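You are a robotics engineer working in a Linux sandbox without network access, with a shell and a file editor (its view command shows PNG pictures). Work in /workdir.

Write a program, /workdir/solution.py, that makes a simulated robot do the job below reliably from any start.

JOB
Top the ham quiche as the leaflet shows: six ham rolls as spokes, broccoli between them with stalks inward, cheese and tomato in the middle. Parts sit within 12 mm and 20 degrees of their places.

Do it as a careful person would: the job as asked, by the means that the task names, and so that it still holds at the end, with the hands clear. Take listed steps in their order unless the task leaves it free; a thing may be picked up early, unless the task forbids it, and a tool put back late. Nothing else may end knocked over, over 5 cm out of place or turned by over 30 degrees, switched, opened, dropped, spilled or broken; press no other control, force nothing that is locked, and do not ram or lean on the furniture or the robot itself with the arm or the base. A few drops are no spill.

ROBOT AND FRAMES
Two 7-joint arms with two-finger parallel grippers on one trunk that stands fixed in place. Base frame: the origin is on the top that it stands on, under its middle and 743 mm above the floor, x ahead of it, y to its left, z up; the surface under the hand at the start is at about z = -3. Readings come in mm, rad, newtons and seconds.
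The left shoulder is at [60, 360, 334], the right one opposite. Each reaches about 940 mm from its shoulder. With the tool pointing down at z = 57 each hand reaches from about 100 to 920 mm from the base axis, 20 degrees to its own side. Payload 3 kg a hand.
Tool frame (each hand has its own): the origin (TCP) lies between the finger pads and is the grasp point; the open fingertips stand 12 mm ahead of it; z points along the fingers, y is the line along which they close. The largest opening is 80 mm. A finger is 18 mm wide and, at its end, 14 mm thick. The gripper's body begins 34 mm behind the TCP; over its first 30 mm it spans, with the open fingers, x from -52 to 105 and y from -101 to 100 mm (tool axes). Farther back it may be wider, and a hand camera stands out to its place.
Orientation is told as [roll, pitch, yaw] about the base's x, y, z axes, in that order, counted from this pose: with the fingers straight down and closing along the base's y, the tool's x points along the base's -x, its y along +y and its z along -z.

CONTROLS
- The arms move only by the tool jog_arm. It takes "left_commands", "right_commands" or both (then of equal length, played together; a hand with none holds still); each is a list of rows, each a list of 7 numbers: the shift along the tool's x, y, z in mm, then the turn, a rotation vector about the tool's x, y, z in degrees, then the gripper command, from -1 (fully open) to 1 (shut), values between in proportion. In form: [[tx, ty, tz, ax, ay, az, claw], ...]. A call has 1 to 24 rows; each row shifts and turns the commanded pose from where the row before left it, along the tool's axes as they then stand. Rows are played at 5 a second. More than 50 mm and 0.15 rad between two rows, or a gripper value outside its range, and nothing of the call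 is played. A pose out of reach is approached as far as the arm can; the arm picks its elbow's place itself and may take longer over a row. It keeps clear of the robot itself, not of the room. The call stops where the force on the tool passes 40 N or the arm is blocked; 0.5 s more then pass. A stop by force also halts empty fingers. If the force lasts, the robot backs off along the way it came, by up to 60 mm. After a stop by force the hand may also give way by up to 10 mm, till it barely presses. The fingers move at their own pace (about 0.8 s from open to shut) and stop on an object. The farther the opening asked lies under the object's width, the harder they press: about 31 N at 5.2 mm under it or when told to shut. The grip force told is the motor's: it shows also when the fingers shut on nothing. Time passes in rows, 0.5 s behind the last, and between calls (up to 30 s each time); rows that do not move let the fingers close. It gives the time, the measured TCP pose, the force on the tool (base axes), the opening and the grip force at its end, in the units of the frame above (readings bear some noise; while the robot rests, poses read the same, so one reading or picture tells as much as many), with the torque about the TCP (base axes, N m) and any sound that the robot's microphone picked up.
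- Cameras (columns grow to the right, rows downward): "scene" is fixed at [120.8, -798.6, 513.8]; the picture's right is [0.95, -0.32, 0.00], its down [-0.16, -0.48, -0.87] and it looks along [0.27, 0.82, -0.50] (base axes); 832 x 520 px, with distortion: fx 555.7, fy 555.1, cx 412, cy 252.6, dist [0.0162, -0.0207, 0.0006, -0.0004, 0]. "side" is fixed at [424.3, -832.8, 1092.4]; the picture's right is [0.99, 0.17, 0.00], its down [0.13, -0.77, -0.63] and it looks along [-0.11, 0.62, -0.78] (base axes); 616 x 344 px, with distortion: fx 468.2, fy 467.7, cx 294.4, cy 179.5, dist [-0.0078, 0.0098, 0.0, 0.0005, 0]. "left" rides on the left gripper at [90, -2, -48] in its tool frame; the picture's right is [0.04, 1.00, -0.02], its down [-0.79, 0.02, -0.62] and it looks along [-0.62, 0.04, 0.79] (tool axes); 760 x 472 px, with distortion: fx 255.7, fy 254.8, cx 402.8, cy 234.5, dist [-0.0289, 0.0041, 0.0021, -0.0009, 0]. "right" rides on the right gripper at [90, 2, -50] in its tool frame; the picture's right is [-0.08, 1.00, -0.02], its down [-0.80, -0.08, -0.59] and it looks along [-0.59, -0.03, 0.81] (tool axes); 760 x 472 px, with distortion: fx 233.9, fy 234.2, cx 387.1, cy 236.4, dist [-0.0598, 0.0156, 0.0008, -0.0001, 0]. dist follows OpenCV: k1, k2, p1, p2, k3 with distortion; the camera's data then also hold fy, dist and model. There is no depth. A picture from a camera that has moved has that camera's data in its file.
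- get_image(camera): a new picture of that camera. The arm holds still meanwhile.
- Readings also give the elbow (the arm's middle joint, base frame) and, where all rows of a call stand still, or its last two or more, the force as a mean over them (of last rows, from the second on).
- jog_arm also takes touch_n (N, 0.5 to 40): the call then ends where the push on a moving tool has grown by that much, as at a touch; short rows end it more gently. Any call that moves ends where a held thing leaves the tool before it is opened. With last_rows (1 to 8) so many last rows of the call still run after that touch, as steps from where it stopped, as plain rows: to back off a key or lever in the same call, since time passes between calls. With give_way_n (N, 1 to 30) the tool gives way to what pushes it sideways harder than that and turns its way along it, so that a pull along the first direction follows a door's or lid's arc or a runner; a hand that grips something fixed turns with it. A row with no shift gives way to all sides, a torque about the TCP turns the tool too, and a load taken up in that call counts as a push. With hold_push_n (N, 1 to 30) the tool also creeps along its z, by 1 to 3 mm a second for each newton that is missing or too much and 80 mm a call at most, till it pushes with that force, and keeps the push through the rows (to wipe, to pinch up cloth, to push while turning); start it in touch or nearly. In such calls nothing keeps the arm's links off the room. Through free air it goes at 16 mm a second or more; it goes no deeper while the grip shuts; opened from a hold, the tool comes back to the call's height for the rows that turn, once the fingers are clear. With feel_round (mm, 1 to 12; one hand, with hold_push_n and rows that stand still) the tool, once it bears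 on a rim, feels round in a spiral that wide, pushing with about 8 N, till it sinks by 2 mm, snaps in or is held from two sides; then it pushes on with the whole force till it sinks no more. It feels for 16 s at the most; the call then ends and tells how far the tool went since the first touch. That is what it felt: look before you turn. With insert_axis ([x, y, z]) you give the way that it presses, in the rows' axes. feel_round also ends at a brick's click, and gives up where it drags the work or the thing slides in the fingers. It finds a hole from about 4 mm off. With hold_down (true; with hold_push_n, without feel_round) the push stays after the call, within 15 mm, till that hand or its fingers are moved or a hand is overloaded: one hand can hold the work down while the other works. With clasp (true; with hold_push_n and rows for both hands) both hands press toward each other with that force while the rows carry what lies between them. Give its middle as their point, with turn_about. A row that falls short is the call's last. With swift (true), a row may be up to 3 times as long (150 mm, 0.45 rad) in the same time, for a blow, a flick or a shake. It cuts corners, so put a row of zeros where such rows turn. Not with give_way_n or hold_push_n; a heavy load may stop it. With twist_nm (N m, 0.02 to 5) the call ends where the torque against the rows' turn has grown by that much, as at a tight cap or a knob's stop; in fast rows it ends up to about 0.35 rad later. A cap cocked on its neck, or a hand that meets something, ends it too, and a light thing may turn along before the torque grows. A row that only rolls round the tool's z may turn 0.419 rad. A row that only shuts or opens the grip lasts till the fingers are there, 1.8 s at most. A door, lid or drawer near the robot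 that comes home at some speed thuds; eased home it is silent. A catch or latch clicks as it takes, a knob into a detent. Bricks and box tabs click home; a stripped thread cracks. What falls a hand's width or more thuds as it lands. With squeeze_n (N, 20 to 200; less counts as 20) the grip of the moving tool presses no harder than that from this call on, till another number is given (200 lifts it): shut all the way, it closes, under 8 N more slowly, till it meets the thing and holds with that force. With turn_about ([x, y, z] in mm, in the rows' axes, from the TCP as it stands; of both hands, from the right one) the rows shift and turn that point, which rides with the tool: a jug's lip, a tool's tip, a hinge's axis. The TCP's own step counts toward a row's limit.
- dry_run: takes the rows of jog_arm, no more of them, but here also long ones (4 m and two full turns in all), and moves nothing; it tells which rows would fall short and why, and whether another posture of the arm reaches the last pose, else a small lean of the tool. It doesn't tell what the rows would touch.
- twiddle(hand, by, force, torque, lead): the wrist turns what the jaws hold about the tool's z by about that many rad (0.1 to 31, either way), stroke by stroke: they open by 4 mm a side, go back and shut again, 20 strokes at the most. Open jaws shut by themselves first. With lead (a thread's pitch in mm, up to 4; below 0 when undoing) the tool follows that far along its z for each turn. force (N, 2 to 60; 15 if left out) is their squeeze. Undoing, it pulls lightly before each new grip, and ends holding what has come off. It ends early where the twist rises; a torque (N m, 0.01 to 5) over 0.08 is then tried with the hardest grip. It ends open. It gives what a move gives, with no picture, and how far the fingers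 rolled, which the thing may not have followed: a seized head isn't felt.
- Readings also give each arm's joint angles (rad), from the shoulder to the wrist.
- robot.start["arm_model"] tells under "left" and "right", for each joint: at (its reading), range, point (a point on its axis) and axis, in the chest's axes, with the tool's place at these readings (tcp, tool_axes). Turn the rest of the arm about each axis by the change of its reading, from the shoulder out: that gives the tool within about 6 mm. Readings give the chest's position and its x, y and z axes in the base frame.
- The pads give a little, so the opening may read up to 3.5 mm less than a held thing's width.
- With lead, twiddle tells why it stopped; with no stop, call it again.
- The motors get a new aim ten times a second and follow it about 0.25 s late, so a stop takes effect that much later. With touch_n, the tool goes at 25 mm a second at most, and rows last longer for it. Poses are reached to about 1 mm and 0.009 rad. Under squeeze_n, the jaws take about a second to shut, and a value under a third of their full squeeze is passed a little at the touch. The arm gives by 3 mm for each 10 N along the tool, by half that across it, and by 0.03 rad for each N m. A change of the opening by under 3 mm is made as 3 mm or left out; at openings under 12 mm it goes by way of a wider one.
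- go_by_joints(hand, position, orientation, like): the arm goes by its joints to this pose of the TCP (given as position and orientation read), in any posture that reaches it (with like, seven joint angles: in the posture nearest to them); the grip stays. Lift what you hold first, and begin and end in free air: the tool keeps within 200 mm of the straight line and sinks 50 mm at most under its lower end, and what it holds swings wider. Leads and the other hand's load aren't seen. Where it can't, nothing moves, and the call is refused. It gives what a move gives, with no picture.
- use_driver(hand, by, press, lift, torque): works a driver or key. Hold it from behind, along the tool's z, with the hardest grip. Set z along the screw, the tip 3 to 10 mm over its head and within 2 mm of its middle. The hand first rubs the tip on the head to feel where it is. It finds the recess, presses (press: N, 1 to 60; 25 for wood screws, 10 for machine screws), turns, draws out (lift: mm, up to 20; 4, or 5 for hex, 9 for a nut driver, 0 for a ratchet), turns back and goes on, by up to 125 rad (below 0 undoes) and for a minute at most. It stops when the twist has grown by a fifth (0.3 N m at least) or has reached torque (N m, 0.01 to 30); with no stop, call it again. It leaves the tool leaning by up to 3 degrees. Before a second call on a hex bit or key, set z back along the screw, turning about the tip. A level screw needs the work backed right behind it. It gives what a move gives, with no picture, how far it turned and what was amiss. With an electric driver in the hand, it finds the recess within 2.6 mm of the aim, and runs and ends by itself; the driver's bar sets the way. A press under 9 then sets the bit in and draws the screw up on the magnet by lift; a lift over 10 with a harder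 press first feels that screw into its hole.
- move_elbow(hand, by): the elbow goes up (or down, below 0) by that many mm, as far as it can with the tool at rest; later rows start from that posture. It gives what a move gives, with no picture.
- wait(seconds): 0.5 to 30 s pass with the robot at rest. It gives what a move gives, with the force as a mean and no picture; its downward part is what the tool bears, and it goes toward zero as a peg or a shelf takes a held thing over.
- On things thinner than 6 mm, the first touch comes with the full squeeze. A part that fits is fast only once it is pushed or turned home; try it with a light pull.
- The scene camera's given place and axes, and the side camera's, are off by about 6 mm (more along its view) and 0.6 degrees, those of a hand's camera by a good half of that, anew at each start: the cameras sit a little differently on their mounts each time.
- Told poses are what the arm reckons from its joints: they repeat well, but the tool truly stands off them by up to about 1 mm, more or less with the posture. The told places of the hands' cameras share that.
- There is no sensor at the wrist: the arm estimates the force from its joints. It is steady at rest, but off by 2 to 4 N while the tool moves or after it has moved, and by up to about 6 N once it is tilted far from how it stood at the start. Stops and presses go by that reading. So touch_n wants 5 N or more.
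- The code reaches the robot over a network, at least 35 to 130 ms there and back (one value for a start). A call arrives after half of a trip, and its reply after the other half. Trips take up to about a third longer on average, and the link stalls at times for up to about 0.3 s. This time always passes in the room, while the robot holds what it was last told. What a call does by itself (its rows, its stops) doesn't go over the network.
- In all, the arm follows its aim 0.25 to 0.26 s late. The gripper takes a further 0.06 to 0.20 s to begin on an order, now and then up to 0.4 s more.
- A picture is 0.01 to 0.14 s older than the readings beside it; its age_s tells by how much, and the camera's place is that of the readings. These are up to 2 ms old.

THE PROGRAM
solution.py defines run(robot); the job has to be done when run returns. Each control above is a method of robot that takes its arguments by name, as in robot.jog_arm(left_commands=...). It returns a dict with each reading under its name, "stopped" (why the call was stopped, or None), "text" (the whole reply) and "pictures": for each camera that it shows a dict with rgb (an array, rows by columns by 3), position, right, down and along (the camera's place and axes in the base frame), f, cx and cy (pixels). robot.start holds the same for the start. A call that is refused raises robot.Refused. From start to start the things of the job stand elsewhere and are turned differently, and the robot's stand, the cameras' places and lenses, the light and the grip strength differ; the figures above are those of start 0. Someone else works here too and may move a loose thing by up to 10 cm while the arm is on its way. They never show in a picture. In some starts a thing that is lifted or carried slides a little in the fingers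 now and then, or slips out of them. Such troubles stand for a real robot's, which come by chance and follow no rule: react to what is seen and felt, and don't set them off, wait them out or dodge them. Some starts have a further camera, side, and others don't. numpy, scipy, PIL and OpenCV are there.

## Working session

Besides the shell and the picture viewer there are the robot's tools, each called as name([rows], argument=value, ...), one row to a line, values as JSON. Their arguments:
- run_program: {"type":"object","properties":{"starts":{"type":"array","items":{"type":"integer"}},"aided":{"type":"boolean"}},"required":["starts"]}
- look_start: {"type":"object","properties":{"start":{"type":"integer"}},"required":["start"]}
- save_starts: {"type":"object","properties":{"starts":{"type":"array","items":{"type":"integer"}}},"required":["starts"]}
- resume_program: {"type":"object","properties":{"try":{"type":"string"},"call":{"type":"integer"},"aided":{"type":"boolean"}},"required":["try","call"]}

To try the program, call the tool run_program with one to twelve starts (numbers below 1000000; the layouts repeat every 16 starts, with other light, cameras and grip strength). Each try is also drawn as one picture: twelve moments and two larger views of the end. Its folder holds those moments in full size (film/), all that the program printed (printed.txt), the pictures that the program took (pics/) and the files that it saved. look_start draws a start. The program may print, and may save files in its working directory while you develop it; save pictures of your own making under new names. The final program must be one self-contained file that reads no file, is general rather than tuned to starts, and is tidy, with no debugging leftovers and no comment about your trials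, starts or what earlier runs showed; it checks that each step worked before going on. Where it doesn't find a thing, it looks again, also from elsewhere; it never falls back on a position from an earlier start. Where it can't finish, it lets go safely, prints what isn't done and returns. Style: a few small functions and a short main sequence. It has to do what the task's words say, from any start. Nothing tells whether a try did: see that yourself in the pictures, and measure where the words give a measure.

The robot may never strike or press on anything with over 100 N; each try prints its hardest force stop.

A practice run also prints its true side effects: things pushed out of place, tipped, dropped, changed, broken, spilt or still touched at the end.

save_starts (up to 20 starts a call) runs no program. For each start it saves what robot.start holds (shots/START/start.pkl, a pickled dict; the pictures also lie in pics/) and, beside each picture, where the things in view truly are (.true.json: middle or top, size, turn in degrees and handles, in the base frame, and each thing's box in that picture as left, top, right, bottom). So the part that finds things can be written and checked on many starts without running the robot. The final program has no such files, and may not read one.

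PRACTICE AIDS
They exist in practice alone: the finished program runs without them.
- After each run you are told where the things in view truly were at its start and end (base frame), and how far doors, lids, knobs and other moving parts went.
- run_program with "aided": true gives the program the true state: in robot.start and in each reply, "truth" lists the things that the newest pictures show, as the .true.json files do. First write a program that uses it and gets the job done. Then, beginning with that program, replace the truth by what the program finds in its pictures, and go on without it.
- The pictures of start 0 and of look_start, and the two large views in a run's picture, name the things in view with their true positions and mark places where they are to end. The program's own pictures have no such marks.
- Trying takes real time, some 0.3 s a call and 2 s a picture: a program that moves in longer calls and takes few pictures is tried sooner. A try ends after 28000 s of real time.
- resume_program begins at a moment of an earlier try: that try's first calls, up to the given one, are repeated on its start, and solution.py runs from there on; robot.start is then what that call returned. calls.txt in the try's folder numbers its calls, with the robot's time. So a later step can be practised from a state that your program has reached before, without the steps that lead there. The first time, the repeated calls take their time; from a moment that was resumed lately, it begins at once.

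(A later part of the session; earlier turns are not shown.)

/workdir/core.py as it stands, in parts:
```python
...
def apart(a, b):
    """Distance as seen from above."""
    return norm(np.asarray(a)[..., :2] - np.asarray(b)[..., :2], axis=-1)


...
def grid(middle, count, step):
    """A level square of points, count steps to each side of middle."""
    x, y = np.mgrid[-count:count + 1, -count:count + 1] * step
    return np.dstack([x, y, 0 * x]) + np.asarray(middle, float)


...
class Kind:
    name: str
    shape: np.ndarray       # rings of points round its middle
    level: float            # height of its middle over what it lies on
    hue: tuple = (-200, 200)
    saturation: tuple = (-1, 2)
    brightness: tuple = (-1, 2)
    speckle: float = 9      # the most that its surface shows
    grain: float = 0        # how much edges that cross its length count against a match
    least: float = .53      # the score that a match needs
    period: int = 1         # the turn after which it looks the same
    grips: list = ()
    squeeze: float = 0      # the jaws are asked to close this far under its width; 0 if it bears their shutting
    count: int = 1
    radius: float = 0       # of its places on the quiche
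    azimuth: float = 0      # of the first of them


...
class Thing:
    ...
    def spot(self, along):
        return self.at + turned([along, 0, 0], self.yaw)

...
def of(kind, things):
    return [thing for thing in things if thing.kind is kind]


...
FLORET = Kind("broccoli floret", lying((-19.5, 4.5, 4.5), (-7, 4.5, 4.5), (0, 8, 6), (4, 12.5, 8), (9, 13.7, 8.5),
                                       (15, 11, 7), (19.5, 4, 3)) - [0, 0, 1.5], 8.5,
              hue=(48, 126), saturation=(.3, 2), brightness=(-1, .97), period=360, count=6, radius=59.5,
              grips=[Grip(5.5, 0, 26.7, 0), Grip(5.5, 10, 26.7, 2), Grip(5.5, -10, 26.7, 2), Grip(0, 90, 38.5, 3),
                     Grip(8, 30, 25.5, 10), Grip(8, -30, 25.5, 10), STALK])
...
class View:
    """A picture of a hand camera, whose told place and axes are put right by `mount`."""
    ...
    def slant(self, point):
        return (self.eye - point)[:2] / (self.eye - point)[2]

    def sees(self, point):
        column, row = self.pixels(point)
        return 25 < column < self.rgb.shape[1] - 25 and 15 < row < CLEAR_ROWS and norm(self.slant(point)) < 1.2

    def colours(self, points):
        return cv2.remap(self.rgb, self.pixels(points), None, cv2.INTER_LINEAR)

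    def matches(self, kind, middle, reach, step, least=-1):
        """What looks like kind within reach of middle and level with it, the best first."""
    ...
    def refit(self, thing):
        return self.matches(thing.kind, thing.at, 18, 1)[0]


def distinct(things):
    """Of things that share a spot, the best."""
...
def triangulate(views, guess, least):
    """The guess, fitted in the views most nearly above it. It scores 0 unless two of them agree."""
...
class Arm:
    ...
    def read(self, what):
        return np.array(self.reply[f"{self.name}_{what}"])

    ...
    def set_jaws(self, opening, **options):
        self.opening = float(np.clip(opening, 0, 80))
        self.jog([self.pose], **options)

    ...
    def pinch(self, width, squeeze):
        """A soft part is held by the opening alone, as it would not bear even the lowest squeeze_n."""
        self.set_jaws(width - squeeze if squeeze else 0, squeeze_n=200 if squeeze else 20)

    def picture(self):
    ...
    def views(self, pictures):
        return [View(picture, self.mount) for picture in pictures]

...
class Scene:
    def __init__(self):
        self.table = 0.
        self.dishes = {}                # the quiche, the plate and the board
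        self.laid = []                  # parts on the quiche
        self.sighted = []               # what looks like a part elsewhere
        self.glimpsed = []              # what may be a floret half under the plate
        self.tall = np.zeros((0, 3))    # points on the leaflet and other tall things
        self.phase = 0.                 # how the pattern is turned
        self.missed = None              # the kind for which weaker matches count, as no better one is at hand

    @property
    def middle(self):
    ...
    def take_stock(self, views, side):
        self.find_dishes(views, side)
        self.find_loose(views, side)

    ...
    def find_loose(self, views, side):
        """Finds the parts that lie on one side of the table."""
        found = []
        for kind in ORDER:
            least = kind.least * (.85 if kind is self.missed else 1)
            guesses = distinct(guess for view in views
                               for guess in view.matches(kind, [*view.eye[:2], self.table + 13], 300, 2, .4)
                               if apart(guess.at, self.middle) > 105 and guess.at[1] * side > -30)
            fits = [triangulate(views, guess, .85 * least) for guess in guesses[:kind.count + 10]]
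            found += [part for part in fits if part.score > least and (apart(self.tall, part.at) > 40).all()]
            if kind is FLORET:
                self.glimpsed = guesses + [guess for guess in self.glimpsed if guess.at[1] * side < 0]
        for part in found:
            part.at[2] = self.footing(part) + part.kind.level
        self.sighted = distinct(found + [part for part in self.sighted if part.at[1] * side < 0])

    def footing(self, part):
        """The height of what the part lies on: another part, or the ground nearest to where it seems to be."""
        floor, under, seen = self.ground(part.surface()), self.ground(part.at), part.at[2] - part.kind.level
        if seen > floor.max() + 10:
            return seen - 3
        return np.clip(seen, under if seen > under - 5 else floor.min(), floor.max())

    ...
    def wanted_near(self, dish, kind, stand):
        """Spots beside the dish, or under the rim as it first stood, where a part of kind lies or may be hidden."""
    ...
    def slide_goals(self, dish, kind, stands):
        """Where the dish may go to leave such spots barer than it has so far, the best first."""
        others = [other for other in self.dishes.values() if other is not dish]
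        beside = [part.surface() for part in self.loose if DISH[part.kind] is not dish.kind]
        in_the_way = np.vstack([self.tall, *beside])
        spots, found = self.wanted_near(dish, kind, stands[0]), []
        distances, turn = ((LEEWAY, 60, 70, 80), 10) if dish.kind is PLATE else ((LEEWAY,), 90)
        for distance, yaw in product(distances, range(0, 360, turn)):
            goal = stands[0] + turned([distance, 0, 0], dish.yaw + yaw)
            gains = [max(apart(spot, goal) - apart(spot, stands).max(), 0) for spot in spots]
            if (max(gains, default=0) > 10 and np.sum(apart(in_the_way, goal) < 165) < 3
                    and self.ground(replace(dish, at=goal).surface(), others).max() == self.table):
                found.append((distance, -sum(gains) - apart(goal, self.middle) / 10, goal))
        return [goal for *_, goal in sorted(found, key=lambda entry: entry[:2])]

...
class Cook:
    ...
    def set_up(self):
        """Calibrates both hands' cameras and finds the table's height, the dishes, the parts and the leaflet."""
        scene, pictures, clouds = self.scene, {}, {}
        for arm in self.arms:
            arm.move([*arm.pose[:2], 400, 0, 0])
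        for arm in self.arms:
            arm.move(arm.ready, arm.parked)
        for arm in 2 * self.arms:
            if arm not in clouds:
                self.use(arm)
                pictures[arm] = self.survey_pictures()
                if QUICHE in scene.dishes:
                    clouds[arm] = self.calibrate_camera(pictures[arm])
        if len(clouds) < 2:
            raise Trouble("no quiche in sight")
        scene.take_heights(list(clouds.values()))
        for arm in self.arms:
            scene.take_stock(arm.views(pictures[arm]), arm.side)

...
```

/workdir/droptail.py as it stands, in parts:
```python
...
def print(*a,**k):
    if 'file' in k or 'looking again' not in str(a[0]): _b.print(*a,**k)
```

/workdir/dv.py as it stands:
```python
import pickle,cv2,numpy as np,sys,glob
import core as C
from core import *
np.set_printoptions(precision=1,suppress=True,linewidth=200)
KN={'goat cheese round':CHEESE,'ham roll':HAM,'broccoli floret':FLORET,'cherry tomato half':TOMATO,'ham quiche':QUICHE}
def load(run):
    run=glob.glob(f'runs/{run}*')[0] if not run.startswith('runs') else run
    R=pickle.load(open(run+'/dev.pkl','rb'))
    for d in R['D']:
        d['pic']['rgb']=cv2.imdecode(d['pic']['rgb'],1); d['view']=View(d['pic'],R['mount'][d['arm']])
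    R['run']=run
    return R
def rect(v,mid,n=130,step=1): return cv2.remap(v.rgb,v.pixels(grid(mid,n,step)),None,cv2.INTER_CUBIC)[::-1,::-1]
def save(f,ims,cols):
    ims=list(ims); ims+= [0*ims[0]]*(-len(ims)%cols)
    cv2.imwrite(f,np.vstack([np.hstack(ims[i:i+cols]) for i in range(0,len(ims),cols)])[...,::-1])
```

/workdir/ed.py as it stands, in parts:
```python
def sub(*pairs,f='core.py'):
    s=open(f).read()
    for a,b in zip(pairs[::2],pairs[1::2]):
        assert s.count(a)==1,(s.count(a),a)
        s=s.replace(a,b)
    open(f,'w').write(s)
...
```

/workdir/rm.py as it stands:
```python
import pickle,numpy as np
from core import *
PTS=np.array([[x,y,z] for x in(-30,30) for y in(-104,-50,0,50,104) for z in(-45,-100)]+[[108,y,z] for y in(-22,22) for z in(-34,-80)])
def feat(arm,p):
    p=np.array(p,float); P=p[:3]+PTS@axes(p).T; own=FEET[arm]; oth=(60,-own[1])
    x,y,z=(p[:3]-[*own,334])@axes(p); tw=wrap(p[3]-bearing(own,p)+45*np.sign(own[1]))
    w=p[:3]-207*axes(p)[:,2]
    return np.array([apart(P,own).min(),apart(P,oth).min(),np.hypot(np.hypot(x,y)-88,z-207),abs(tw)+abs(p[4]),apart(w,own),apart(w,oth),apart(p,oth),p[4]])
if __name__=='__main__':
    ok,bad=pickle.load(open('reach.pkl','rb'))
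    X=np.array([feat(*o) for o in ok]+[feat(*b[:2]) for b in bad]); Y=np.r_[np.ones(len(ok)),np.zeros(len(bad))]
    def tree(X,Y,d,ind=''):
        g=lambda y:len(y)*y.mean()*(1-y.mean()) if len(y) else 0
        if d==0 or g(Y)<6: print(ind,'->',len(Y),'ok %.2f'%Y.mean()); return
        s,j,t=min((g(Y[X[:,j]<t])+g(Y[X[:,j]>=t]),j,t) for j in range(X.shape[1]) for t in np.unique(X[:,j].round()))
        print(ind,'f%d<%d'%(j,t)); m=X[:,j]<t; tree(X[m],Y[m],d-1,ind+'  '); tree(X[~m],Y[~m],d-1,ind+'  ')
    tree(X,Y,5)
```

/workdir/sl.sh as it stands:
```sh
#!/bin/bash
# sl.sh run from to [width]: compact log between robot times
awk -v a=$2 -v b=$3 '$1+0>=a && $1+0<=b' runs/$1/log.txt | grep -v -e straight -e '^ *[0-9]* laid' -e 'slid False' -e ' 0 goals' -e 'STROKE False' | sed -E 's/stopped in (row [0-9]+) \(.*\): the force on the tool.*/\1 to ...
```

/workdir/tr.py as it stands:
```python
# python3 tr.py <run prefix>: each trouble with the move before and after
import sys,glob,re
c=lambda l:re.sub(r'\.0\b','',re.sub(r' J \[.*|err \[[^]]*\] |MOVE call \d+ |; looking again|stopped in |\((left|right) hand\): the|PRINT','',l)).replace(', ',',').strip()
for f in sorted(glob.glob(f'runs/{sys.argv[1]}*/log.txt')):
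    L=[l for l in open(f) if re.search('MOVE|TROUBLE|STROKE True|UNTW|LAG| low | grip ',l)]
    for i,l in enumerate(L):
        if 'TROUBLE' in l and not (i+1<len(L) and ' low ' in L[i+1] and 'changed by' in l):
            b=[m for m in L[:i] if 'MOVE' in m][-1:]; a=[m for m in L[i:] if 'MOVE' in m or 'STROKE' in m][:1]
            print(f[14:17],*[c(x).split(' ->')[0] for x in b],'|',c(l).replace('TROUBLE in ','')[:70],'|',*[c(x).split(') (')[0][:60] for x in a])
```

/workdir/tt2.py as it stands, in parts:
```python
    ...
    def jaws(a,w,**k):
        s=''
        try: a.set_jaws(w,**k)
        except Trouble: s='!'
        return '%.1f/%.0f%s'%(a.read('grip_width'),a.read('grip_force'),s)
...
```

resume_program(try="066_start307", call=419)

```text
start 307: the program ran to its end; ended at 721 s after 8 calls; force stops 0; side effects: none; picture: runs/073_start307/film.png
truly, at the start (base frame, mm): ham quiche middle [361.0, -116.0, 14.0], turned -79.0 degrees; broccoli floret middle [190.0, 167.0, 3.0], turned -73.0 degrees; broccoli floret middle [233.0, 123.0, 3.0], turned 95.0 degrees; broccoli floret middle [247.0, 73.0, 3.0], turned 3.0 degrees; broccoli floret middle [249.0, 195.0, 3.0], turned -176.0 degrees; broccoli floret middle [278.0, 159.0, 3.0], turned -42.0 degrees; broccoli floret middle [329.0, 114.0, 3.0], turned -15.0 degrees; ham roll middle [319.0, -362.0, 8.0], turned -159.0 degrees; ham roll middle [343.0, -398.0, 8.0], turned 34.0 degrees; ham roll middle [341.0, -454.0, 8.0], turned 24.0 degrees; ham roll middle [429.0, -308.0, 8.0], turned -13.0 degrees; ham roll middle [438.0, -367.0, 8.0], turned 21.0 degrees; ham roll middle [451.0, -427.0, 8.0], turned -71.0 degrees; goat cheese round middle [498.0, -428.0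, 7.0], turned -56.0 degrees; cherry tomato half middle [232.0, -375.0, -2.0], turned -164.0 degrees; quiche leaflet middle [604.0, -74.0, 123.0], turned -76.0 degrees
truly, at the end (base frame, mm): ham quiche middle [361.0, -116.0, 14.0], turned -79.0 degrees; broccoli floret middle [423.0, -103.0, 25.0], turned 9.0 degrees; broccoli floret middle [317.0, -68.0, 25.0], turned 130.0 degrees; broccoli floret middle [300.0, -129.0, 25.0], turned -169.0 degrees; broccoli floret middle [381.0, -53.0, 25.0], turned 73.0 degrees; broccoli floret middle [343.0, -175.0, 25.0], turned -108.0 degrees; broccoli floret middle [403.0, -163.0, 25.0], turned -46.0 degrees; ham roll middle [351.0, -59.0, 24.0], turned -78.0 degrees; ham roll middle [321.0, -153.0, 24.0], turned 42.0 degrees; ham roll middle [374.0, -170.0, 24.0], turned 102.0 degrees; ham roll middle [401.0, -78.0, 24.0], turned 42.0 degrees; ham roll middle [313.0, -98.0, 24.0], turned 162.0 degrees; ham roll middle [414.0, -132.0, 24.0], turned -18.0 degrees; goat cheese round middle [360.0, -114.0, 23.0], turned 16.0 degrees; cherry tomato half middle [232.0, -376.0, -2.0], turned -164.0 degrees; ham board middle [401.0, -426.0, -5.0], turned -71.0 degrees
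(25.9, 12.9) (25.9, 13.2) (25.9, 12.6) (25.9, 13.0)
29 (28.1, 1.5)
```

```bash
cd /workdir; grep -n -B3 -A1 'grip 0.0 6.7' runs/041_start216/log.txt | cut -c1-170; grep -E '^(19[5-9]|20[0-9]) ' runs/041_start216/calls.txt | tr '\n' ';'; cat > solution.py <<'E'
def run(robot):
    h='left' if robot.start['left_position'][2]<100 else 'right'
    def j(w,dz=0,**k):
        r=robot.jog_arm(**{h+'_commands':[[0,0,dz,0,0,0,1-w/40]]},**k); return r[h+'_grip_width'],r[h+'_grip_force'],*([r['stopped'][-20:]] if r['stopped'] else [])
    print(robot.start[h+'_grip_width'],j(6,squeeze_n=20),j(6,-10),j(6,-10),j(6,-10),j(6,15),j(6,14),j(16),j(16,-30))
E
```

```text
36-  316 plan left b[336.7,125.7,11.5]260(0.69) 3 targets risk inf True 2 dry 0s 
37-  316 MOVE call 199 left b[336.7,125.7,11.5]260(0.69) (-12, 0) (0.0, 0.0, 2.5, -3.0) room 7.5 -> [293.0, -104.0, 42.0, 180.0, 0.0] room 11.9
38-  330   low [339.0, 140.5, 18.1, 260.8, 0.0] err [-0.6, -0.7, 0.1] F [-0.8, -0.6, 0.2] w 16.5 0.0 J [0.9, 0.3, -0.1, 2.8, 0.6, 0.0, -1.5]
39:  331   grip 0.0 6.7 20.6
40-  343   low [292.7, -104.3, 41.6, 180.0, 0.0] err [0.2, -1.1, 0.0] F [0.8, -1.6, 1.4] w 6.7 21.1 J [1.3, 0.5, -0.1, 2.3, 0.2, 0.4, -2.2]
195 314.7 s jog_arm;196 316.1 s jog_arm;197 316.1 s get_image;198 319.8 s dry_run;199 319.8 s dry_run;200 324.8 s jog_arm;201 324.9 s get_image;202 326.2 s jog_arm;203 330.2 s jog_arm;204 331.4 s jog_arm;205 333.4 s jog_arm;206 337.9 s jog_arm;207 338.0 s get_image;208 339.2 s jog_arm;209 343.2 s jog_arm;
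```

resume_program(try="041_start216", call=203)

```text
start 216: the program ran to its end; ended at 337 s after 8 calls; force stops 0; side effects: floret broken; picture: runs/074_start216/film.png
truly, at the start (base frame, mm): ham quiche middle [339.0, -103.0, 22.0], turned -82.0 degrees; broccoli floret middle [280.0, 240.0, 11.0], turned -65.0 degrees; broccoli floret middle [164.0, 246.0, 7.0], turned 66.0 degrees; broccoli floret middle [313.0, 62.0, 7.0], turned 135.0 degrees; broccoli floret middle [320.0, 270.0, 11.0], turned -44.0 degrees; broccoli floret middle [273.0, 195.0, 11.0], turned -153.0 degrees; broccoli floret middle [336.0, 125.0, 11.0], turned -100.0 degrees; ham roll middle [315.0, -306.0, 17.0], turned -145.0 degrees; ham roll middle [321.0, -388.0, 17.0], turned 90.0 degrees; ham roll middle [371.0, -415.0, 17.0], turned -153.0 degrees; ham roll middle [394.0, -275.0, 17.0], turned -105.0 degrees; ham roll middle [422.0, -334.0, 17.0], turned 11.0 degrees; ham roll middle [446.0, -388.0, 17.0], turned -31.0 degrees; goat cheese round middle [338.0, -515.0, 12.0], turned -57.0 degrees; cherry tomato half middle [240.0, -369.0, 7.0], turned -59.0 degrees; ham board middle [395.0, -385.0, 4.0], turned -66.0 degrees
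truly, at the end (base frame, mm): ham quiche middle [340.0, -104.0, 22.0], turned -82.0 degrees; broccoli floret middle [308.0, -159.0, 33.0], turned -121.0 degrees; broccoli floret middle [164.0, 246.0, 7.0], turned 66.0 degrees; broccoli floret middle [313.0, 62.0, 7.0], turned 135.0 degrees; broccoli floret middle [370.0, -157.0, 33.0], turned -64.0 degrees; broccoli floret middle [404.0, -104.0, 33.0], turned 2.0 degrees; broccoli floret middle [335.0, 125.0, 11.0], turned -99.0 degrees; ham roll middle [315.0, -306.0, 17.0], turned -145.0 degrees; ham roll middle [321.0, -388.0, 17.0], turned 90.0 degrees; ham roll middle [371.0, -415.0, 17.0], turned -153.0 degrees; ham roll middle [394.0, -275.0, 17.0], turned -105.0 degrees; ham roll middle [422.0, -334.0, 17.0], turned 11.0 degrees; ham roll middle [446.0, -388.0, 17.0], turned -31.0 degrees; goat cheese round middle [341.0, -104.0, 31.0], turned 5.0 degrees; cherry tomato half middle [240.0, -369.0, 7.0], turned -59.0 degrees; floret plate middle [303.0, 196.0, 11.0], turned -81.0 degrees
16.5 (6.7, 20.5) (6.7, 20.2) (6.7, 21.1) (6.7, 19.8) (6.7, 20.4) (6.7, 20.4) (15.7, 0.0) (15.7, 0.2)
```

```bash
cd /workdir && cat ed.py | head -20; cat > e1.py <<'E'
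from ed import *
sub('''    squeeze: float = 0      # the jaws are asked to close this far under its width; 0 if it bears their shutting
''','''    squeeze: float = 0      # the jaws are asked to close this far under its width
''',
'''brightness=(-1, .97), period=360, count=6, radius=59.5,
''','''brightness=(-1, .97), period=360, count=6, radius=59.5, squeeze=5,
''',
'''        """A soft part is held by the opening alone, as it would not bear even the lowest squeeze_n."""
        self.set_jaws(width - squeeze if squeeze else 0, squeeze_n=200 if squeeze else 20)
''','''        """The opening sets the force, as soft food does not bear even the lowest squeeze_n; that only slows the jaws."""
        for opening in width - squeeze - np.array([0, 3.2, 6.4]):
            self.set_jaws(opening, squeeze_n=20)
            if self.read("grip_force") > 3:
                return
''')
E
python3 e1.py; awk 'length>120' core.py; ./sl.sh 066_start317 500 1500 230 | grep -v -e ' low ' -e slid -e STROKE | head -40
```

```text
def sub(*pairs,f='core.py'):
    s=open(f).read()
    for a,b in zip(pairs[::2],pairs[1::2]):
        assert s.count(a)==1,(s.count(a),a)
        s=s.replace(a,b)
    open(f,'w').write(s)
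def between(a,b,new,f='core.py'):
    s=open(f).read(); assert s.count(a)==1,(s.count(a),a); i=s.index(a); j=s.index(b,i+1) if b else len(s)
    open(f,'w').write(s[:i]+new+s[j:])
        """The opening sets the force, as soft food does not bear even the lowest squeeze_n; that only slows the jaws."""
  574 loose 1 q[304.4,4.7,22.6]0(1.00) p[292.3,265.2,24.1]0(0.71)
  606 SLIDE call 369 p[292.3,265.2,24.1]0(0.71) 65 goals [[356.6,260.9,24.1]]
  660 loose 1 q[304.4,4,22.6]0(1.00) p[354,262.5,24.1]0(0.70)
  693 SLIDE call 420 p[354,262.5,24.1]0(0.70) 57 goals [[308.9,328.9,24.1]]
  764 loose 1 q[304.3,4.8,22.6]0(1.00) p[316.3,326.3,24.1]0(0.70) b[175.6,406.3,8.6]66(0.56)
  816 plan right b[175.6,406.3,8.6]66(0.56) 156 targets risk 50 False 2 dry 1s short: row 8,9,10,11,12 (row 8: the arm would meet the other arm
  823 plan left b[175.6,406.3,8.6]66(0.56) 1 targets risk inf False 2 dry 0s hort: row 8,9,10,11,12 (row 8: the arm would meet the robot's bo
  823 plan left b[175.6,406.3,8.6]66(0.56) 156 targets risk inf False 2 dry 1s hort: row 8,9,10,11,12 (row 8: the arm would meet the robot's bo
  833 plan right b[175.6,406.3,8.6]66(0.56) 156 targets risk inf False 3 dry 1s short: row 7,8,9,10,11,12 (row 7: the arm is stretched; short b
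  859 loose -1 B[300.1,-273.3,5.1]95(0.59) h[349.1,-226.9,18.1]174(0.87) h[350.8,-174.5,18.1]12(0.86) h[260.7,-223.4,18.1]175(0.86) h[262.9,-173.3,18.1]17(0.85) h[238,-290.7,18.1]153(0.85) h[331.3,-297.6,18.1]136(0.84) t[216.1,-35
  922 loose 1 q[304.5,4.5,22.6]0(1.00) p[316.1,326.4,24.1]0(0.70) b[175,406.5,8.6]67(0.57)
  976 plan right b[175,406.5,8.6]67(0.57) 156 targets risk 50 False 2 dry 1s short: row 8,9,10,11,12 (row 8: the arm would meet the other arm
  984 plan left b[175,406.5,8.6]67(0.57) 156 targets risk inf False 2 dry 0s hort: row 8,9,10,11,12 (row 8: the arm would meet the robot's bo
  992 plan right b[175,406.5,8.6]67(0.57) 156 targets risk inf False 3 dry 1s short: row 7,8,9,10,11,12 (row 7: the arm is stretched; short b
  998 END real 2015s cpu 290s
```

```bash
cd /workdir && python3 - <<'E'
from ed import *
sub('''"""The opening sets the force, as soft food does not bear even the lowest squeeze_n; that only slows the jaws."""''','''"""The opening sets the force: soft food does not bear even the lowest squeeze_n, which only slows the jaws."""''')
E
awk 'length>120' core.py; grep -E 'loose 1|SLIDE' runs/066_start317/log.txt | sed -E 's/q\[[^ ]* //' | cut -c1-110 | head -8; cat > v2.py <<'E'
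from dv import *
R=load('066_start317')
p=np.array([175,406,R['table']+8.5]); ims=[]
for d in R['D']:
    v=d['view']
    if d['tag']=='survey' and d['arm']=='left' and v.sees(p) and d['clock']<800 and norm(v.slant(p))<.75:
        f=v.refit(Thing(FLORET,p+[0,0,4.5])); g=v.matches(FLORET,p+[0,0,4.5],20,2)[0]
        im=cv2.resize(rect(v,p,45,1),(150,150),interpolation=cv2.INTER_CUBIC); cv2.putText(im,'%d %.2f %.2f'%(d['clock'],f.score,g.score),(2,14),0,.45,(255,0,0),1); ims.append(im)
print(len(ims)); save('t.png',ims,7)
E
python3 v2.py
```

```text
  134 loose 1 p[323.6,288.5,24.1]0(0.68) b[277.2,252.5,12.6]348(0.80) b[373.9,274.5,12.6]38(0.75) b[367.5,332.
  411 SLIDE call 258 p[323.6,288.5,24.1]0(0.68) 72 goals [[323.6, 331.5, 24.1]]
  466 loose 1 p[336.2,323.2,24.1]0(0.70)
  496 SLIDE call 309 p[336.2,323.2,24.1]0(0.70) 69 goals [[290.7, 260.9, 24.1]]
  574 loose 1 p[292.3,265.2,24.1]0(0.71)
  606 SLIDE call 369 p[292.3,265.2,24.1]0(0.71) 65 goals [[356.6, 260.9, 24.1]]
  660 loose 1 p[354.0,262.5,24.1]0(0.70)
  693 SLIDE call 420 p[354.0,262.5,24.1]0(0.70) 57 goals [[308.9, 328.9, 24.1]]
30
```

View /workdir/t.png

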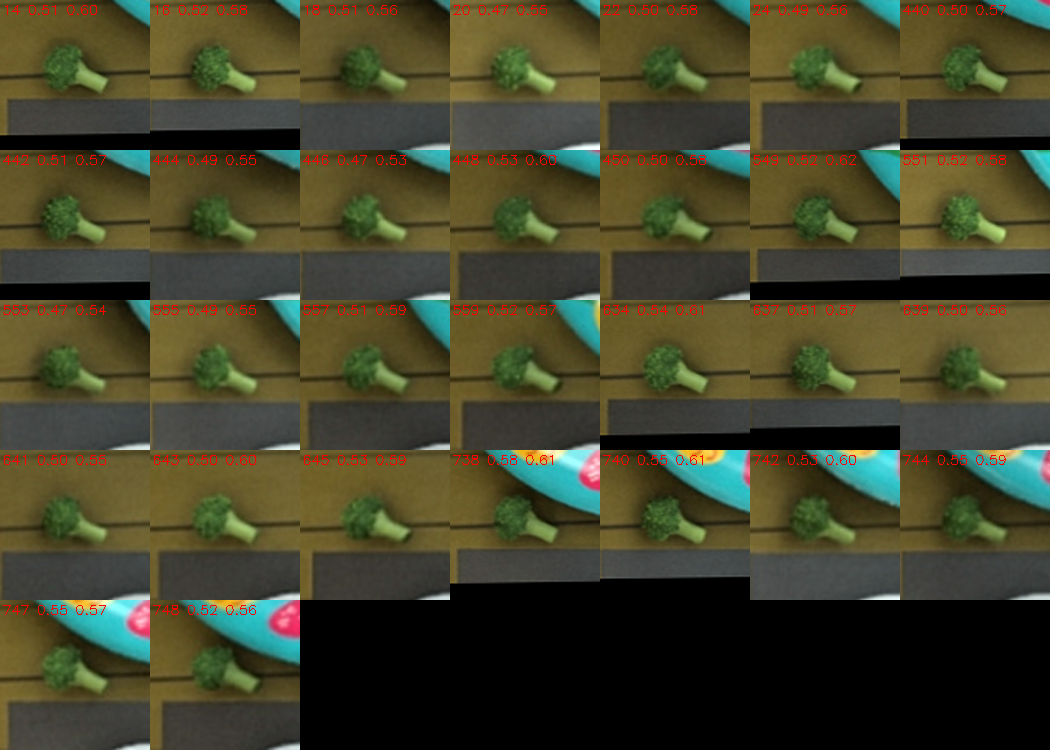

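```bash
cd /workdir; cat > v3.py <<'E'
from dv import *
ims=[]
for r in '066_start317','061_start298','061_start296','066_start324','066_start315','059_start264':
    R=load(r); d=[d for d in R['D'] if d['arm']=='left'][0]; ims.append(cv2.resize(d['view'].rgb,None,fx=.5,fy=.5,interpolation=cv2.INTER_AREA))
save('t.png',ims,3)
E
python3 v3.py
```

```text
(no output)
```

View /workdir/t.png

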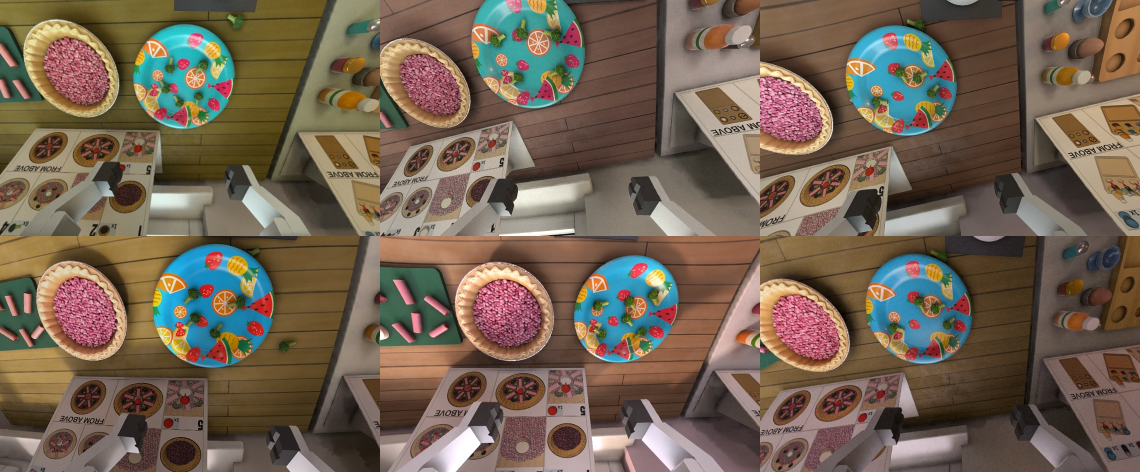

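```bash
cd /workdir && grep -n -i -m6 'true.json\|def truth\|TRUE' sim.py; cat > fh.py <<'E'
from dv import *
import json
def truth(n):
    T={}
    for s in range(n%16,330,16):
        for f in glob.glob(f'shots/{s}/pics/*.true.json')+glob.glob(f'shots/{s}/*.true.json'):
            j=json.load(open(f)); j=j if isinstance(j,list) else [v for v in j.values() if isinstance(v,list)][0]
            for t in j:
                if 'broc' in t.get('name','') and 'centre' in t and all(apart(t['centre'],k)>15 for k in T): T[tuple(t['centre'])]=t
    return list(T.values())
out=[]
for run in sorted(sum((glob.glob(f'runs/{a}*') for a in sys.argv[2:]),[])):
    R=load(run); n=int(run.split('start')[1]); T=truth(n); side=np.sign(np.mean([t['centre'][1] for t in T])); arm='left' if side>0 else 'right'
    t0=min([d['clock'] for d in R['D'] if d['tag']=='inspect'])
    out.append(dict(run=run,T=T,side=side,table=R['table'],tall=R['tall'],mount=R['mount'][arm],pics=[dict(d['pic'],rgb=cv2.imencode('.png',d['pic']['rgb'][:310])[1]) for d in R['D'] if d['arm']==arm and d['tag']=='survey' and d['clock']<t0]))
    V=[d['view'] for d in R['D'] if d['arm']==arm and d['tag']=='survey' and d['clock']<t0]
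    H=[]
    for t in T:
        p=Thing(FLORET,np.array([*t['centre'][:2],R['table']+12])); v=min((v for v in V if v.sees(p.at)),key=lambda v:norm(v.slant(p.at))); f=v.refit(p)
        h=lambda at,n:np.median(cv2.cvtColor(v.colours(grid(at,n,1)).astype(np.float32)/255,cv2.COLOR_RGB2HSV).reshape(-1,3),0)
        if f.score>.5: H.append(np.r_[h(f.spot(8),5),h(f.spot(-11),2)])
    v=V[0]; tb=np.median(cv2.cvtColor(v.colours(grid([300,500*side,0],10,5)).astype(np.float32)/255,cv2.COLOR_RGB2HSV).reshape(-1,3),0); H=np.median(H,0)
    print('%d:%d %.0f/%.0f t%.0f,%.1f;'%(n,len(T),H[0],H[3],tb[0],tb[1]),end=' ')
pickle.dump(out,open(sys.argv[1],'wb'))
E
(python3 fh.py fh1.pkl 041 048 052 > o1.txt 2>&1 &  python3 fh.py fh2.pkl 059 061 066 > o2.txt 2>&1; wait); cat o1.txt o2.txt | cut -c1-2000
```

```text
16:    return True
22:    true=[replace(p,at=p.at.copy()) for p in sc.loose]
24:        if N.get(t['name']) in ORDER and all(apart(p.at,t['centre'])>12 for p in true) and len(of(N[t['name']],true))<N[t['name']].count:
25:            k=N[t['name']]; true.append(Thing(k,np.array([*t['centre'][:2],sc.table+k.level]),t['yaw']+YAW0,.7))
29:            p=true[rng.integers(len(true))]; q=replace(p,at=p.at+turned([rng.uniform(30,100),0,0],rng.uniform(0,360)),yaw=p.yaw+rng.uniform(-30,30)*(p.kind.period>1)); g=sc.ground(grid(q.at,1,22))
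30:            if np.ptp(g)<1 and g.max()<sc.table+12 and all(apart(q.at,o.at)>42 for o in true if o is not p) and not (q.at[0]<175 and 245<abs(q.at[1])<470):
208:5 80/64 t35,0.6; 209:6 92/74 t25,0.5; 210:6 94/77 t40,0.3; 211:6 99/83 t56,0.2; 212:6 92/80 t34,0.5; 213:6 93/75 t165,0.6; 214:6 92/77 t29,0.5; 215:6 88/75 t28,0.2; 216:6 90/72 t27,0.5; 217:6 94/79 t16,0.4; 218:6 88/76 t36,0.5; 219:6 88/73 t139,0.7; 220:6 86/71 t46,0.3; 221:6 85/69 t31,0.6; 222:6 77/57 t10,0.5; 223:6 92/72 t194,0.6; 225:6 93/78 t31,0.6; 227:6 89/73 t31,0.3; 228:6 89/73 t37,0.5; 229:6 88/72 t167,0.6; 231:6 99/84 t33,0.2; 232:6 89/68 t25,0.6; 234:6 82/66 t18,0.5; 235:6 69/53 t79,0.6; 240:5 73/54 t15,0.6; 242:6 90/75 t26,0.4; 244:6 86/69 t19,0.4; 245:6 89/76 t159,0.6; 246:6 78/63 t18,0.5; 247:6 91/82 t51,0.2; 248:6 93/74 t42,0.7; 249:6 85/66 t39,0.7; 250:6 100/82 t35,0.5; 253:6 87/71 t24,0.4; 254:6 85/66 t26,0.6; 263:6 95/81 t16,0.1; 257:6 85/69 t21,0.5; 259:6 91/78 t57,0.2; 260:6 90/76 t27,0.6; 261:6 81/60 t140,0.6; 264:6 86/64 t31,0.5; 265:6 87/72 t37,0.6; 266:6 89/72 t11,0.4; 267:6 78/58 t151,0.7; 268:6 84/66 t12,0.3; 270:6 83/66 t25,0.5; 271:6 91/76 t171,0.6; 282:6 81/64 t34,0.6; 292:6 82/65 t12,0.5; 293:6 85/66 t134,0.5; 296:6 89/73 t24,0.5; 298:6 90/74 t18,0.3; 299:6 97/78 t159,0.6; 308:6 86/69 t31,0.6; 305:6 92/74 t32,0.6; 306:6 89/70 t16,0.3; 307:6 94/74 t20,0.1; 309:6 102/84 t193,0.5; 310:6 95/78 t27,0.5; 311:6 90/76 t42,0.2; 314:6 95/78 t35,0.4; 315:6 81/60 t146,0.7; 316:6 88/69 t13,0.2; 317:6 96/84 t46,0.6; 319:6 84/69 t175,0.6; 324:6 90/73 t36,0.6; 
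```

```bash
cd /workdir && cat > fs.py <<'E'
from dv import *
for r in pickle.load(open(sys.argv[1],'rb')):
    V=[View(dict(p,rgb=cv2.imdecode(p['rgb'],1)),r['mount']) for p in r['pics']]; o=[]
    for mode in 0,1:
        k=FLORET if not mode else replace(FLORET,hue=(hue-28,hue+25))
        guesses=distinct(g for v in V for g in v.matches(k,[*v.eye[:2],r['table']+13],300,2,.4) if g.at[1]*r['side']>-30)
        fits=distinct([f for g in guesses[:16] if (f:=triangulate(V,g,.3)).score>0 and (apart(r['tall'],f.at)>40).all()])
        b=fits[0]; v=min((v for v in V if v.sees(b.at)),key=lambda v:norm(v.slant(b.at)))
        hue=np.median(cv2.cvtColor(v.colours(grid(b.spot(8),5,1)).astype(np.float32)/255,cv2.COLOR_RGB2HSV)[...,0])
        t=sorted(max([f.score for f in fits if apart(f.at,x['centre'])<8],default=0) for x in r['T'])
        fp=[f for f in fits if all(apart(f.at,x['centre'])>=8 for x in r['T'])]
        o.append([t[0],t[1],max([f.score for f in fp],default=0)])
    print(r['run'].split('start')[1],*['%.0f,%.0f/%.0f'%tuple(100*np.array(x)) for x in o],end='; ',flush=True)
E
export OMP_NUM_THREADS=1; (python3 fs.py fh1.pkl > o1.txt 2>&1 &  python3 fs.py fh2.pkl > o2.txt 2>&1; wait); cat o1.txt o2.txt | cut -c1-2400
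```

```text
Still running in the background as job /tmp/bash_jobs.1000/68e6149abfeb (pid 15289).
```

```bash
cd /workdir && cat o1.txt o2.txt | cut -c1-2400
```

```text
208 70,77/35 71,77/0; 209 70,70/48 66,68/38; 210 65,70/44 63,70/0; 211 62,70/43 65,68/0; 212 50,62/0 0,59/0; 213 68,73/0 65,69/0; 214 73,74/46 69,72/35; 215 39,75/37 0,73/0; 216 0,64/47 0,63/0; 217 63,66/41 60,65/0; 218 0,66/42 0,65/36; 219 66,69/41 67,68/0; 220 60,75/35 70,74/0; 221 66,74/43 62,73/0; 222 60,67/0 57,64/0; 223 65,74/36 60,71/0; 225 66,67/36 61,66/0; 227 66,72/46 64,68/0; 228 52,69/33 43,64/0; 229 66,71/0 62,68/0; 231 42,73/0 0,75/0; 232 36,66/33 0,63/0; 234 0,69/39 0,66/36; 235 57,65/50 59,66/41; 240 65,75/43 65,74/0; 242 65,66/37 61,63/0; 244 50,64/39 44,60/0; 245 61,65/44 58,62/0; 246 68,76/43 66,73/0; 247 41,71/53 0,69/0; 248 0,61/54 0,61/0; 249 65,68/42 66,67/0; 250 0,60/46 0,61/0; 253 65,69/41 62,67/0; 254 62,71/0 57,65/0; 263 0,66/50 0,65/0; 257 65,69/37 60,66/0; 259 65,75/46 67,73/32; 260 48,65/0 40,62/0; 261 66,74/0 64,72/0; 264 36,62/0 0,60/0; 265 66,69/0 65,68/0; 266 0,60/36 0,58/0; 267 64,66/43 61,64/35; 268 70,72/41 68,68/0; 270 63,73/0 59,68/0; 271 66,70/36 67,75/60; 282 0,68/41 0,66/38; 292 46,71/51 40,68/0; 293 65,70/39 62,66/0; 296 0,63/48 0,60/0; 298 0,70/42 0,66/40; 299 65,65/37 60,66/35; 308 44,66/0 44,64/0; 305 72,73/37 67,70/0; 306 67,71/36 62,70/0; 307 65,69/0 63,67/0; 309 66,68/0 65,65/0; 310 69,71/46 69,69/0; 311 40,72/39 0,71/31; 314 0,69/42 0,67/39; 315 70,71/36 65,69/0; 316 74,76/34 71,72/0; 317 51,69/41 66,70/0; 319 67,74/45 65,71/0; 324 47,64/44 40,60/0; 
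```

```bash
cd /workdir && cat > e2.py <<'E'
from ed import *
sub('''        self.missed = None              # the kind for which weaker matches count, as no better one is at hand
''','''        self.missed = None              # the kind for which weaker matches count, as no better one is at hand
        self.green = FLORET.hue         # narrowed once some florets are found, to tell them from the table
''',
'''            least = kind.least * (.85 if kind is self.missed else 1)
            guesses = distinct(guess for view in views
                               for guess in view.matches(kind, [*view.eye[:2], self.table + 13], 300, 2, .4)
                               if apart(guess.at, self.middle) > 105 and guess.at[1] * side > -30)
            fits = [triangulate(views, guess, .85 * least) for guess in guesses[:kind.count + 10]]
''','''            least = kind.least * (.85 if kind is self.missed else 1)
            looks = replace(kind, hue=self.green) if kind is FLORET else kind
            guesses = distinct(guess for view in views
                               for guess in view.matches(looks, [*view.eye[:2], self.table + 13], 300, 2, .4)
                               if apart(guess.at, self.middle) > 105 and guess.at[1] * side > -30)
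            fits = [replace(triangulate(views, guess, .85 * least), kind=kind) for guess in guesses[:kind.count + 10]]
''',
'''    def footing(self, part):
''','''    def take_green(self, views):
        crowns = [view.colours(grid(part.spot(8), 5, 1))
                  for part in of(FLORET, self.loose)[:4] for view in views if view.sees(part.at)]
        if crowns:
            self.green = np.median(cv2.cvtColor(np.float32(np.vstack(crowns)), cv2.COLOR_RGB2HSV)[..., 0]) + [-32, 27]

    def footing(self, part):
''',
'''        for arm in self.arms:
            scene.take_stock(arm.views(pictures[arm]), arm.side)
''','''        for arm in 2 * self.arms:
            scene.take_green(arm.views(pictures[arm]))
            scene.take_stock(arm.views(pictures[arm]), arm.side)
''',
'''        """Where the dish may go to leave such spots barer than it has so far, the best first."""
''','''        """Where the dish may go to leave such spots barer than so far (or, at a loss, than now), the best first."""
''',
'''        spots, found = self.wanted_near(dish, kind, stands[0]), []
''','''        spots, found = self.wanted_near(dish, kind, stands[0]), []
        tried = stands[-1:] if kind is self.missed else stands
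''',
'''apart(spot, goal) - apart(spot, stands).max(), 0)''','''apart(spot, goal) - apart(spot, tried).max(), 0)''')
E
python3 e2.py; awk 'length>120' core.py; python3 - <<'E'
import pickle
for f in 'fh1.pkl','fh2.pkl': print([(int(r['run'].split('start')[1])%16,int(min(t['centre'][1] for t in r['T']))) for r in pickle.load(open(f,'rb')) if min(t['centre'][1] for t in r['T'])<100])
E
```

```text
[(3, 73), (7, 85), (8, 62), (10, 50), (3, 73), (7, 85), (8, 62), (10, 50), (7, 85), (8, 62), (10, 50), (7, 85)]
[(3, 73), (8, 62), (10, 50), (10, 50), (8, 62), (10, 50), (3, 73), (7, 85), (10, 50)]
```

```bash
cd /workdir && python3 - <<'E'
from ed import *
sub('''        for arm in 2 * self.arms:
            scene.take_green(arm.views(pictures[arm]))
            scene.take_stock(arm.views(pictures[arm]), arm.side)
''','''        views = {arm: arm.views(pictures[arm]) for arm in self.arms}
        for arm in 2 * self.arms:
            scene.take_stock(views[arm], arm.side)
            scene.take_green(sum(views.values(), []))
''')
E
python3 tr.py 066 | grep -v '^307' | cut -c1-250
```

```text
306 507 left b[298.6,186.5,11]179(0.79) (5.5,0) (180,10,2.5,0) room 22.8 | 519 pick the fingers got no proper hold of the broccoli floret | 571 left b[355.2,187.3,11]192(0.77
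306 890 left t[210.2,-316.3,7]0(0.85) (0,0) (180,0,2.5,0) room 18.1 | 904 jog the left arm fell short ([205,-316,13,-180,0],[212,-316,32,-18 | 984 left t[210.4,-316.3,7]0(0.85
309 347 right c[12.6,-244,1.6]0(0.92) (0,75) (0,50,2.5,3) room 8.7 | 377 jog the right arm fell short ([271,150,85,101,50],[271,149,85,101, | 457 left c[157,-212.3,11.6]0(0.78
310 350 right b[313.6,258,4.8]178(0.73) (5.5,0) (0,0,5,-6) room 4.5 | 365 pick the fingers got no proper hold of the broccoli floret | 443 left b[348.9,295.6,4.8]157(0.75
310 621 right b[315.4,285.6,4.8]60(0.79) (5.5,-10) (0,0,2.5,0) room 28.1 | 637 jog row 2  held thing left the tool | 722 right b[317.3,285.4,4.8]62(0.79
311 402 left b[223.3,205.6,6.5]158(0.77) (5.5,0) (180,30,2.5,0) room 10.3 | 416 jog row 5  held thing left the tool | 486 right b[224.4,205.7,6.5]169(0.74
315 456 left b[281.6,516.8,9.2]211(0.71) (0,90) (0,48,2.5,3) room 2.9 | 479 jog row 4  held thing left the tool | 536 left b[282.1,515.2,9.2]211(0.72
315 686 left b[377.8,383.7,9.2]54(0.74) (0,90) (180,0,5,-6) room 2.2 | 698 pick the fingers got no proper hold of the broccoli floret | 778 left b[329.4,409.5,9.2]102(0.81
315 778 left b[329.4,409.5,9.2]102(0.81) (5.5,10) (180,20,2.5,6) room 16.5 | 798 jog row 4  held thing left the tool | 869 left b[392.2,164.6,31.7]293(0.69
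315 869 left b[392.2,164.6,31.7]293(0.69) (0,90) (0,0,2.5,-3) room 7 | 880 jog row 14  force on the tool changed by as muc | 957 right b[392.5,164.5,31.7]291(0.66
315 957 right b[392.5,164.5,31.7]291(0.66) (0,90) (0,0,2.5,-3) room 6.4 | 966 jog row 15  force on the tool changed by as mu | 1047 right b[391.7,162.6,31.7]290(0.67
315 1047 right b[391.7,162.6,31.7]290(0.67) (0,90) (180,0,2.5,3) room 8.4 | 1061 jog row 17  force on the tool changed by as mu | 1135 left b[389.1,160.3,39.6]287(0.69
315 1135 left b[389.1,160.3,39.6]287(0.69) (5.5,0) (0,10,2.5,-3) room 3.9 | 1159 jog row 10  force on the tool changed by as muc | 1223 left b[355.7,423.1,9.2]330(0.77
315 1262 left b[382.9,110.7,31.7]314(0.56) (5.5,0) (0,0,2.5,-3) room 4.6 | 1274 pick the fingers got no proper hold of the broccoli floret | 1339 left h[276.2,-168,14.7]46(0.82
316 669 left h[287.6,-363.4,18.1]12(0.85) (0,0) (180,0,5,0) room 11.1 | 681 pick the ham roll is not where it was | 752 right h[360.9,-301.1,18.1]157(0.86
319 171 right c[393.7,-269.4,15.8]0(0.65) (0,60) (0,0,2.5,0) room 30 | 179 jog row 12  force on the tool changed by as mu | 231 right c[350.7,-244.5,15.8]0(0.74
319 519 left b[272.5,403.3,11.8]297(0.77) (0,90) (0,30,2.5,0) room 7.9 | 540 jog row 7  held thing left the tool | 607 left b[351.2,430.5,11.8]163(0.73
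319 607 left b[351.2,430.5,11.8]163(0.73) (5.5,0) (180,10,2.5,3) room 22.5 | 624 jog row 2  held thing left the tool | 702 left b[353.4,427.7,11.8]182(0.74
319 846 right h[354.7,-183,17.3]168(0.62) (0,0) (180,0,5,0) room 8.3 | 849 pick the ham roll is not where it was | 914 left h[354.6,-182.8,17.3]169(0.63
324 | 158 find_laid the quiche is not where it was | 234 right c[311.3,-431.5,7.8]0(0.90
324 384 left b[352.3,305.1,7.3]331(0.76) (5.5,0) (0,0,2.5,0) room 16.3 | 391 pick the broccoli floret is not where it was | 454 right b[268.7,306.1,7.3]306(0.68
```

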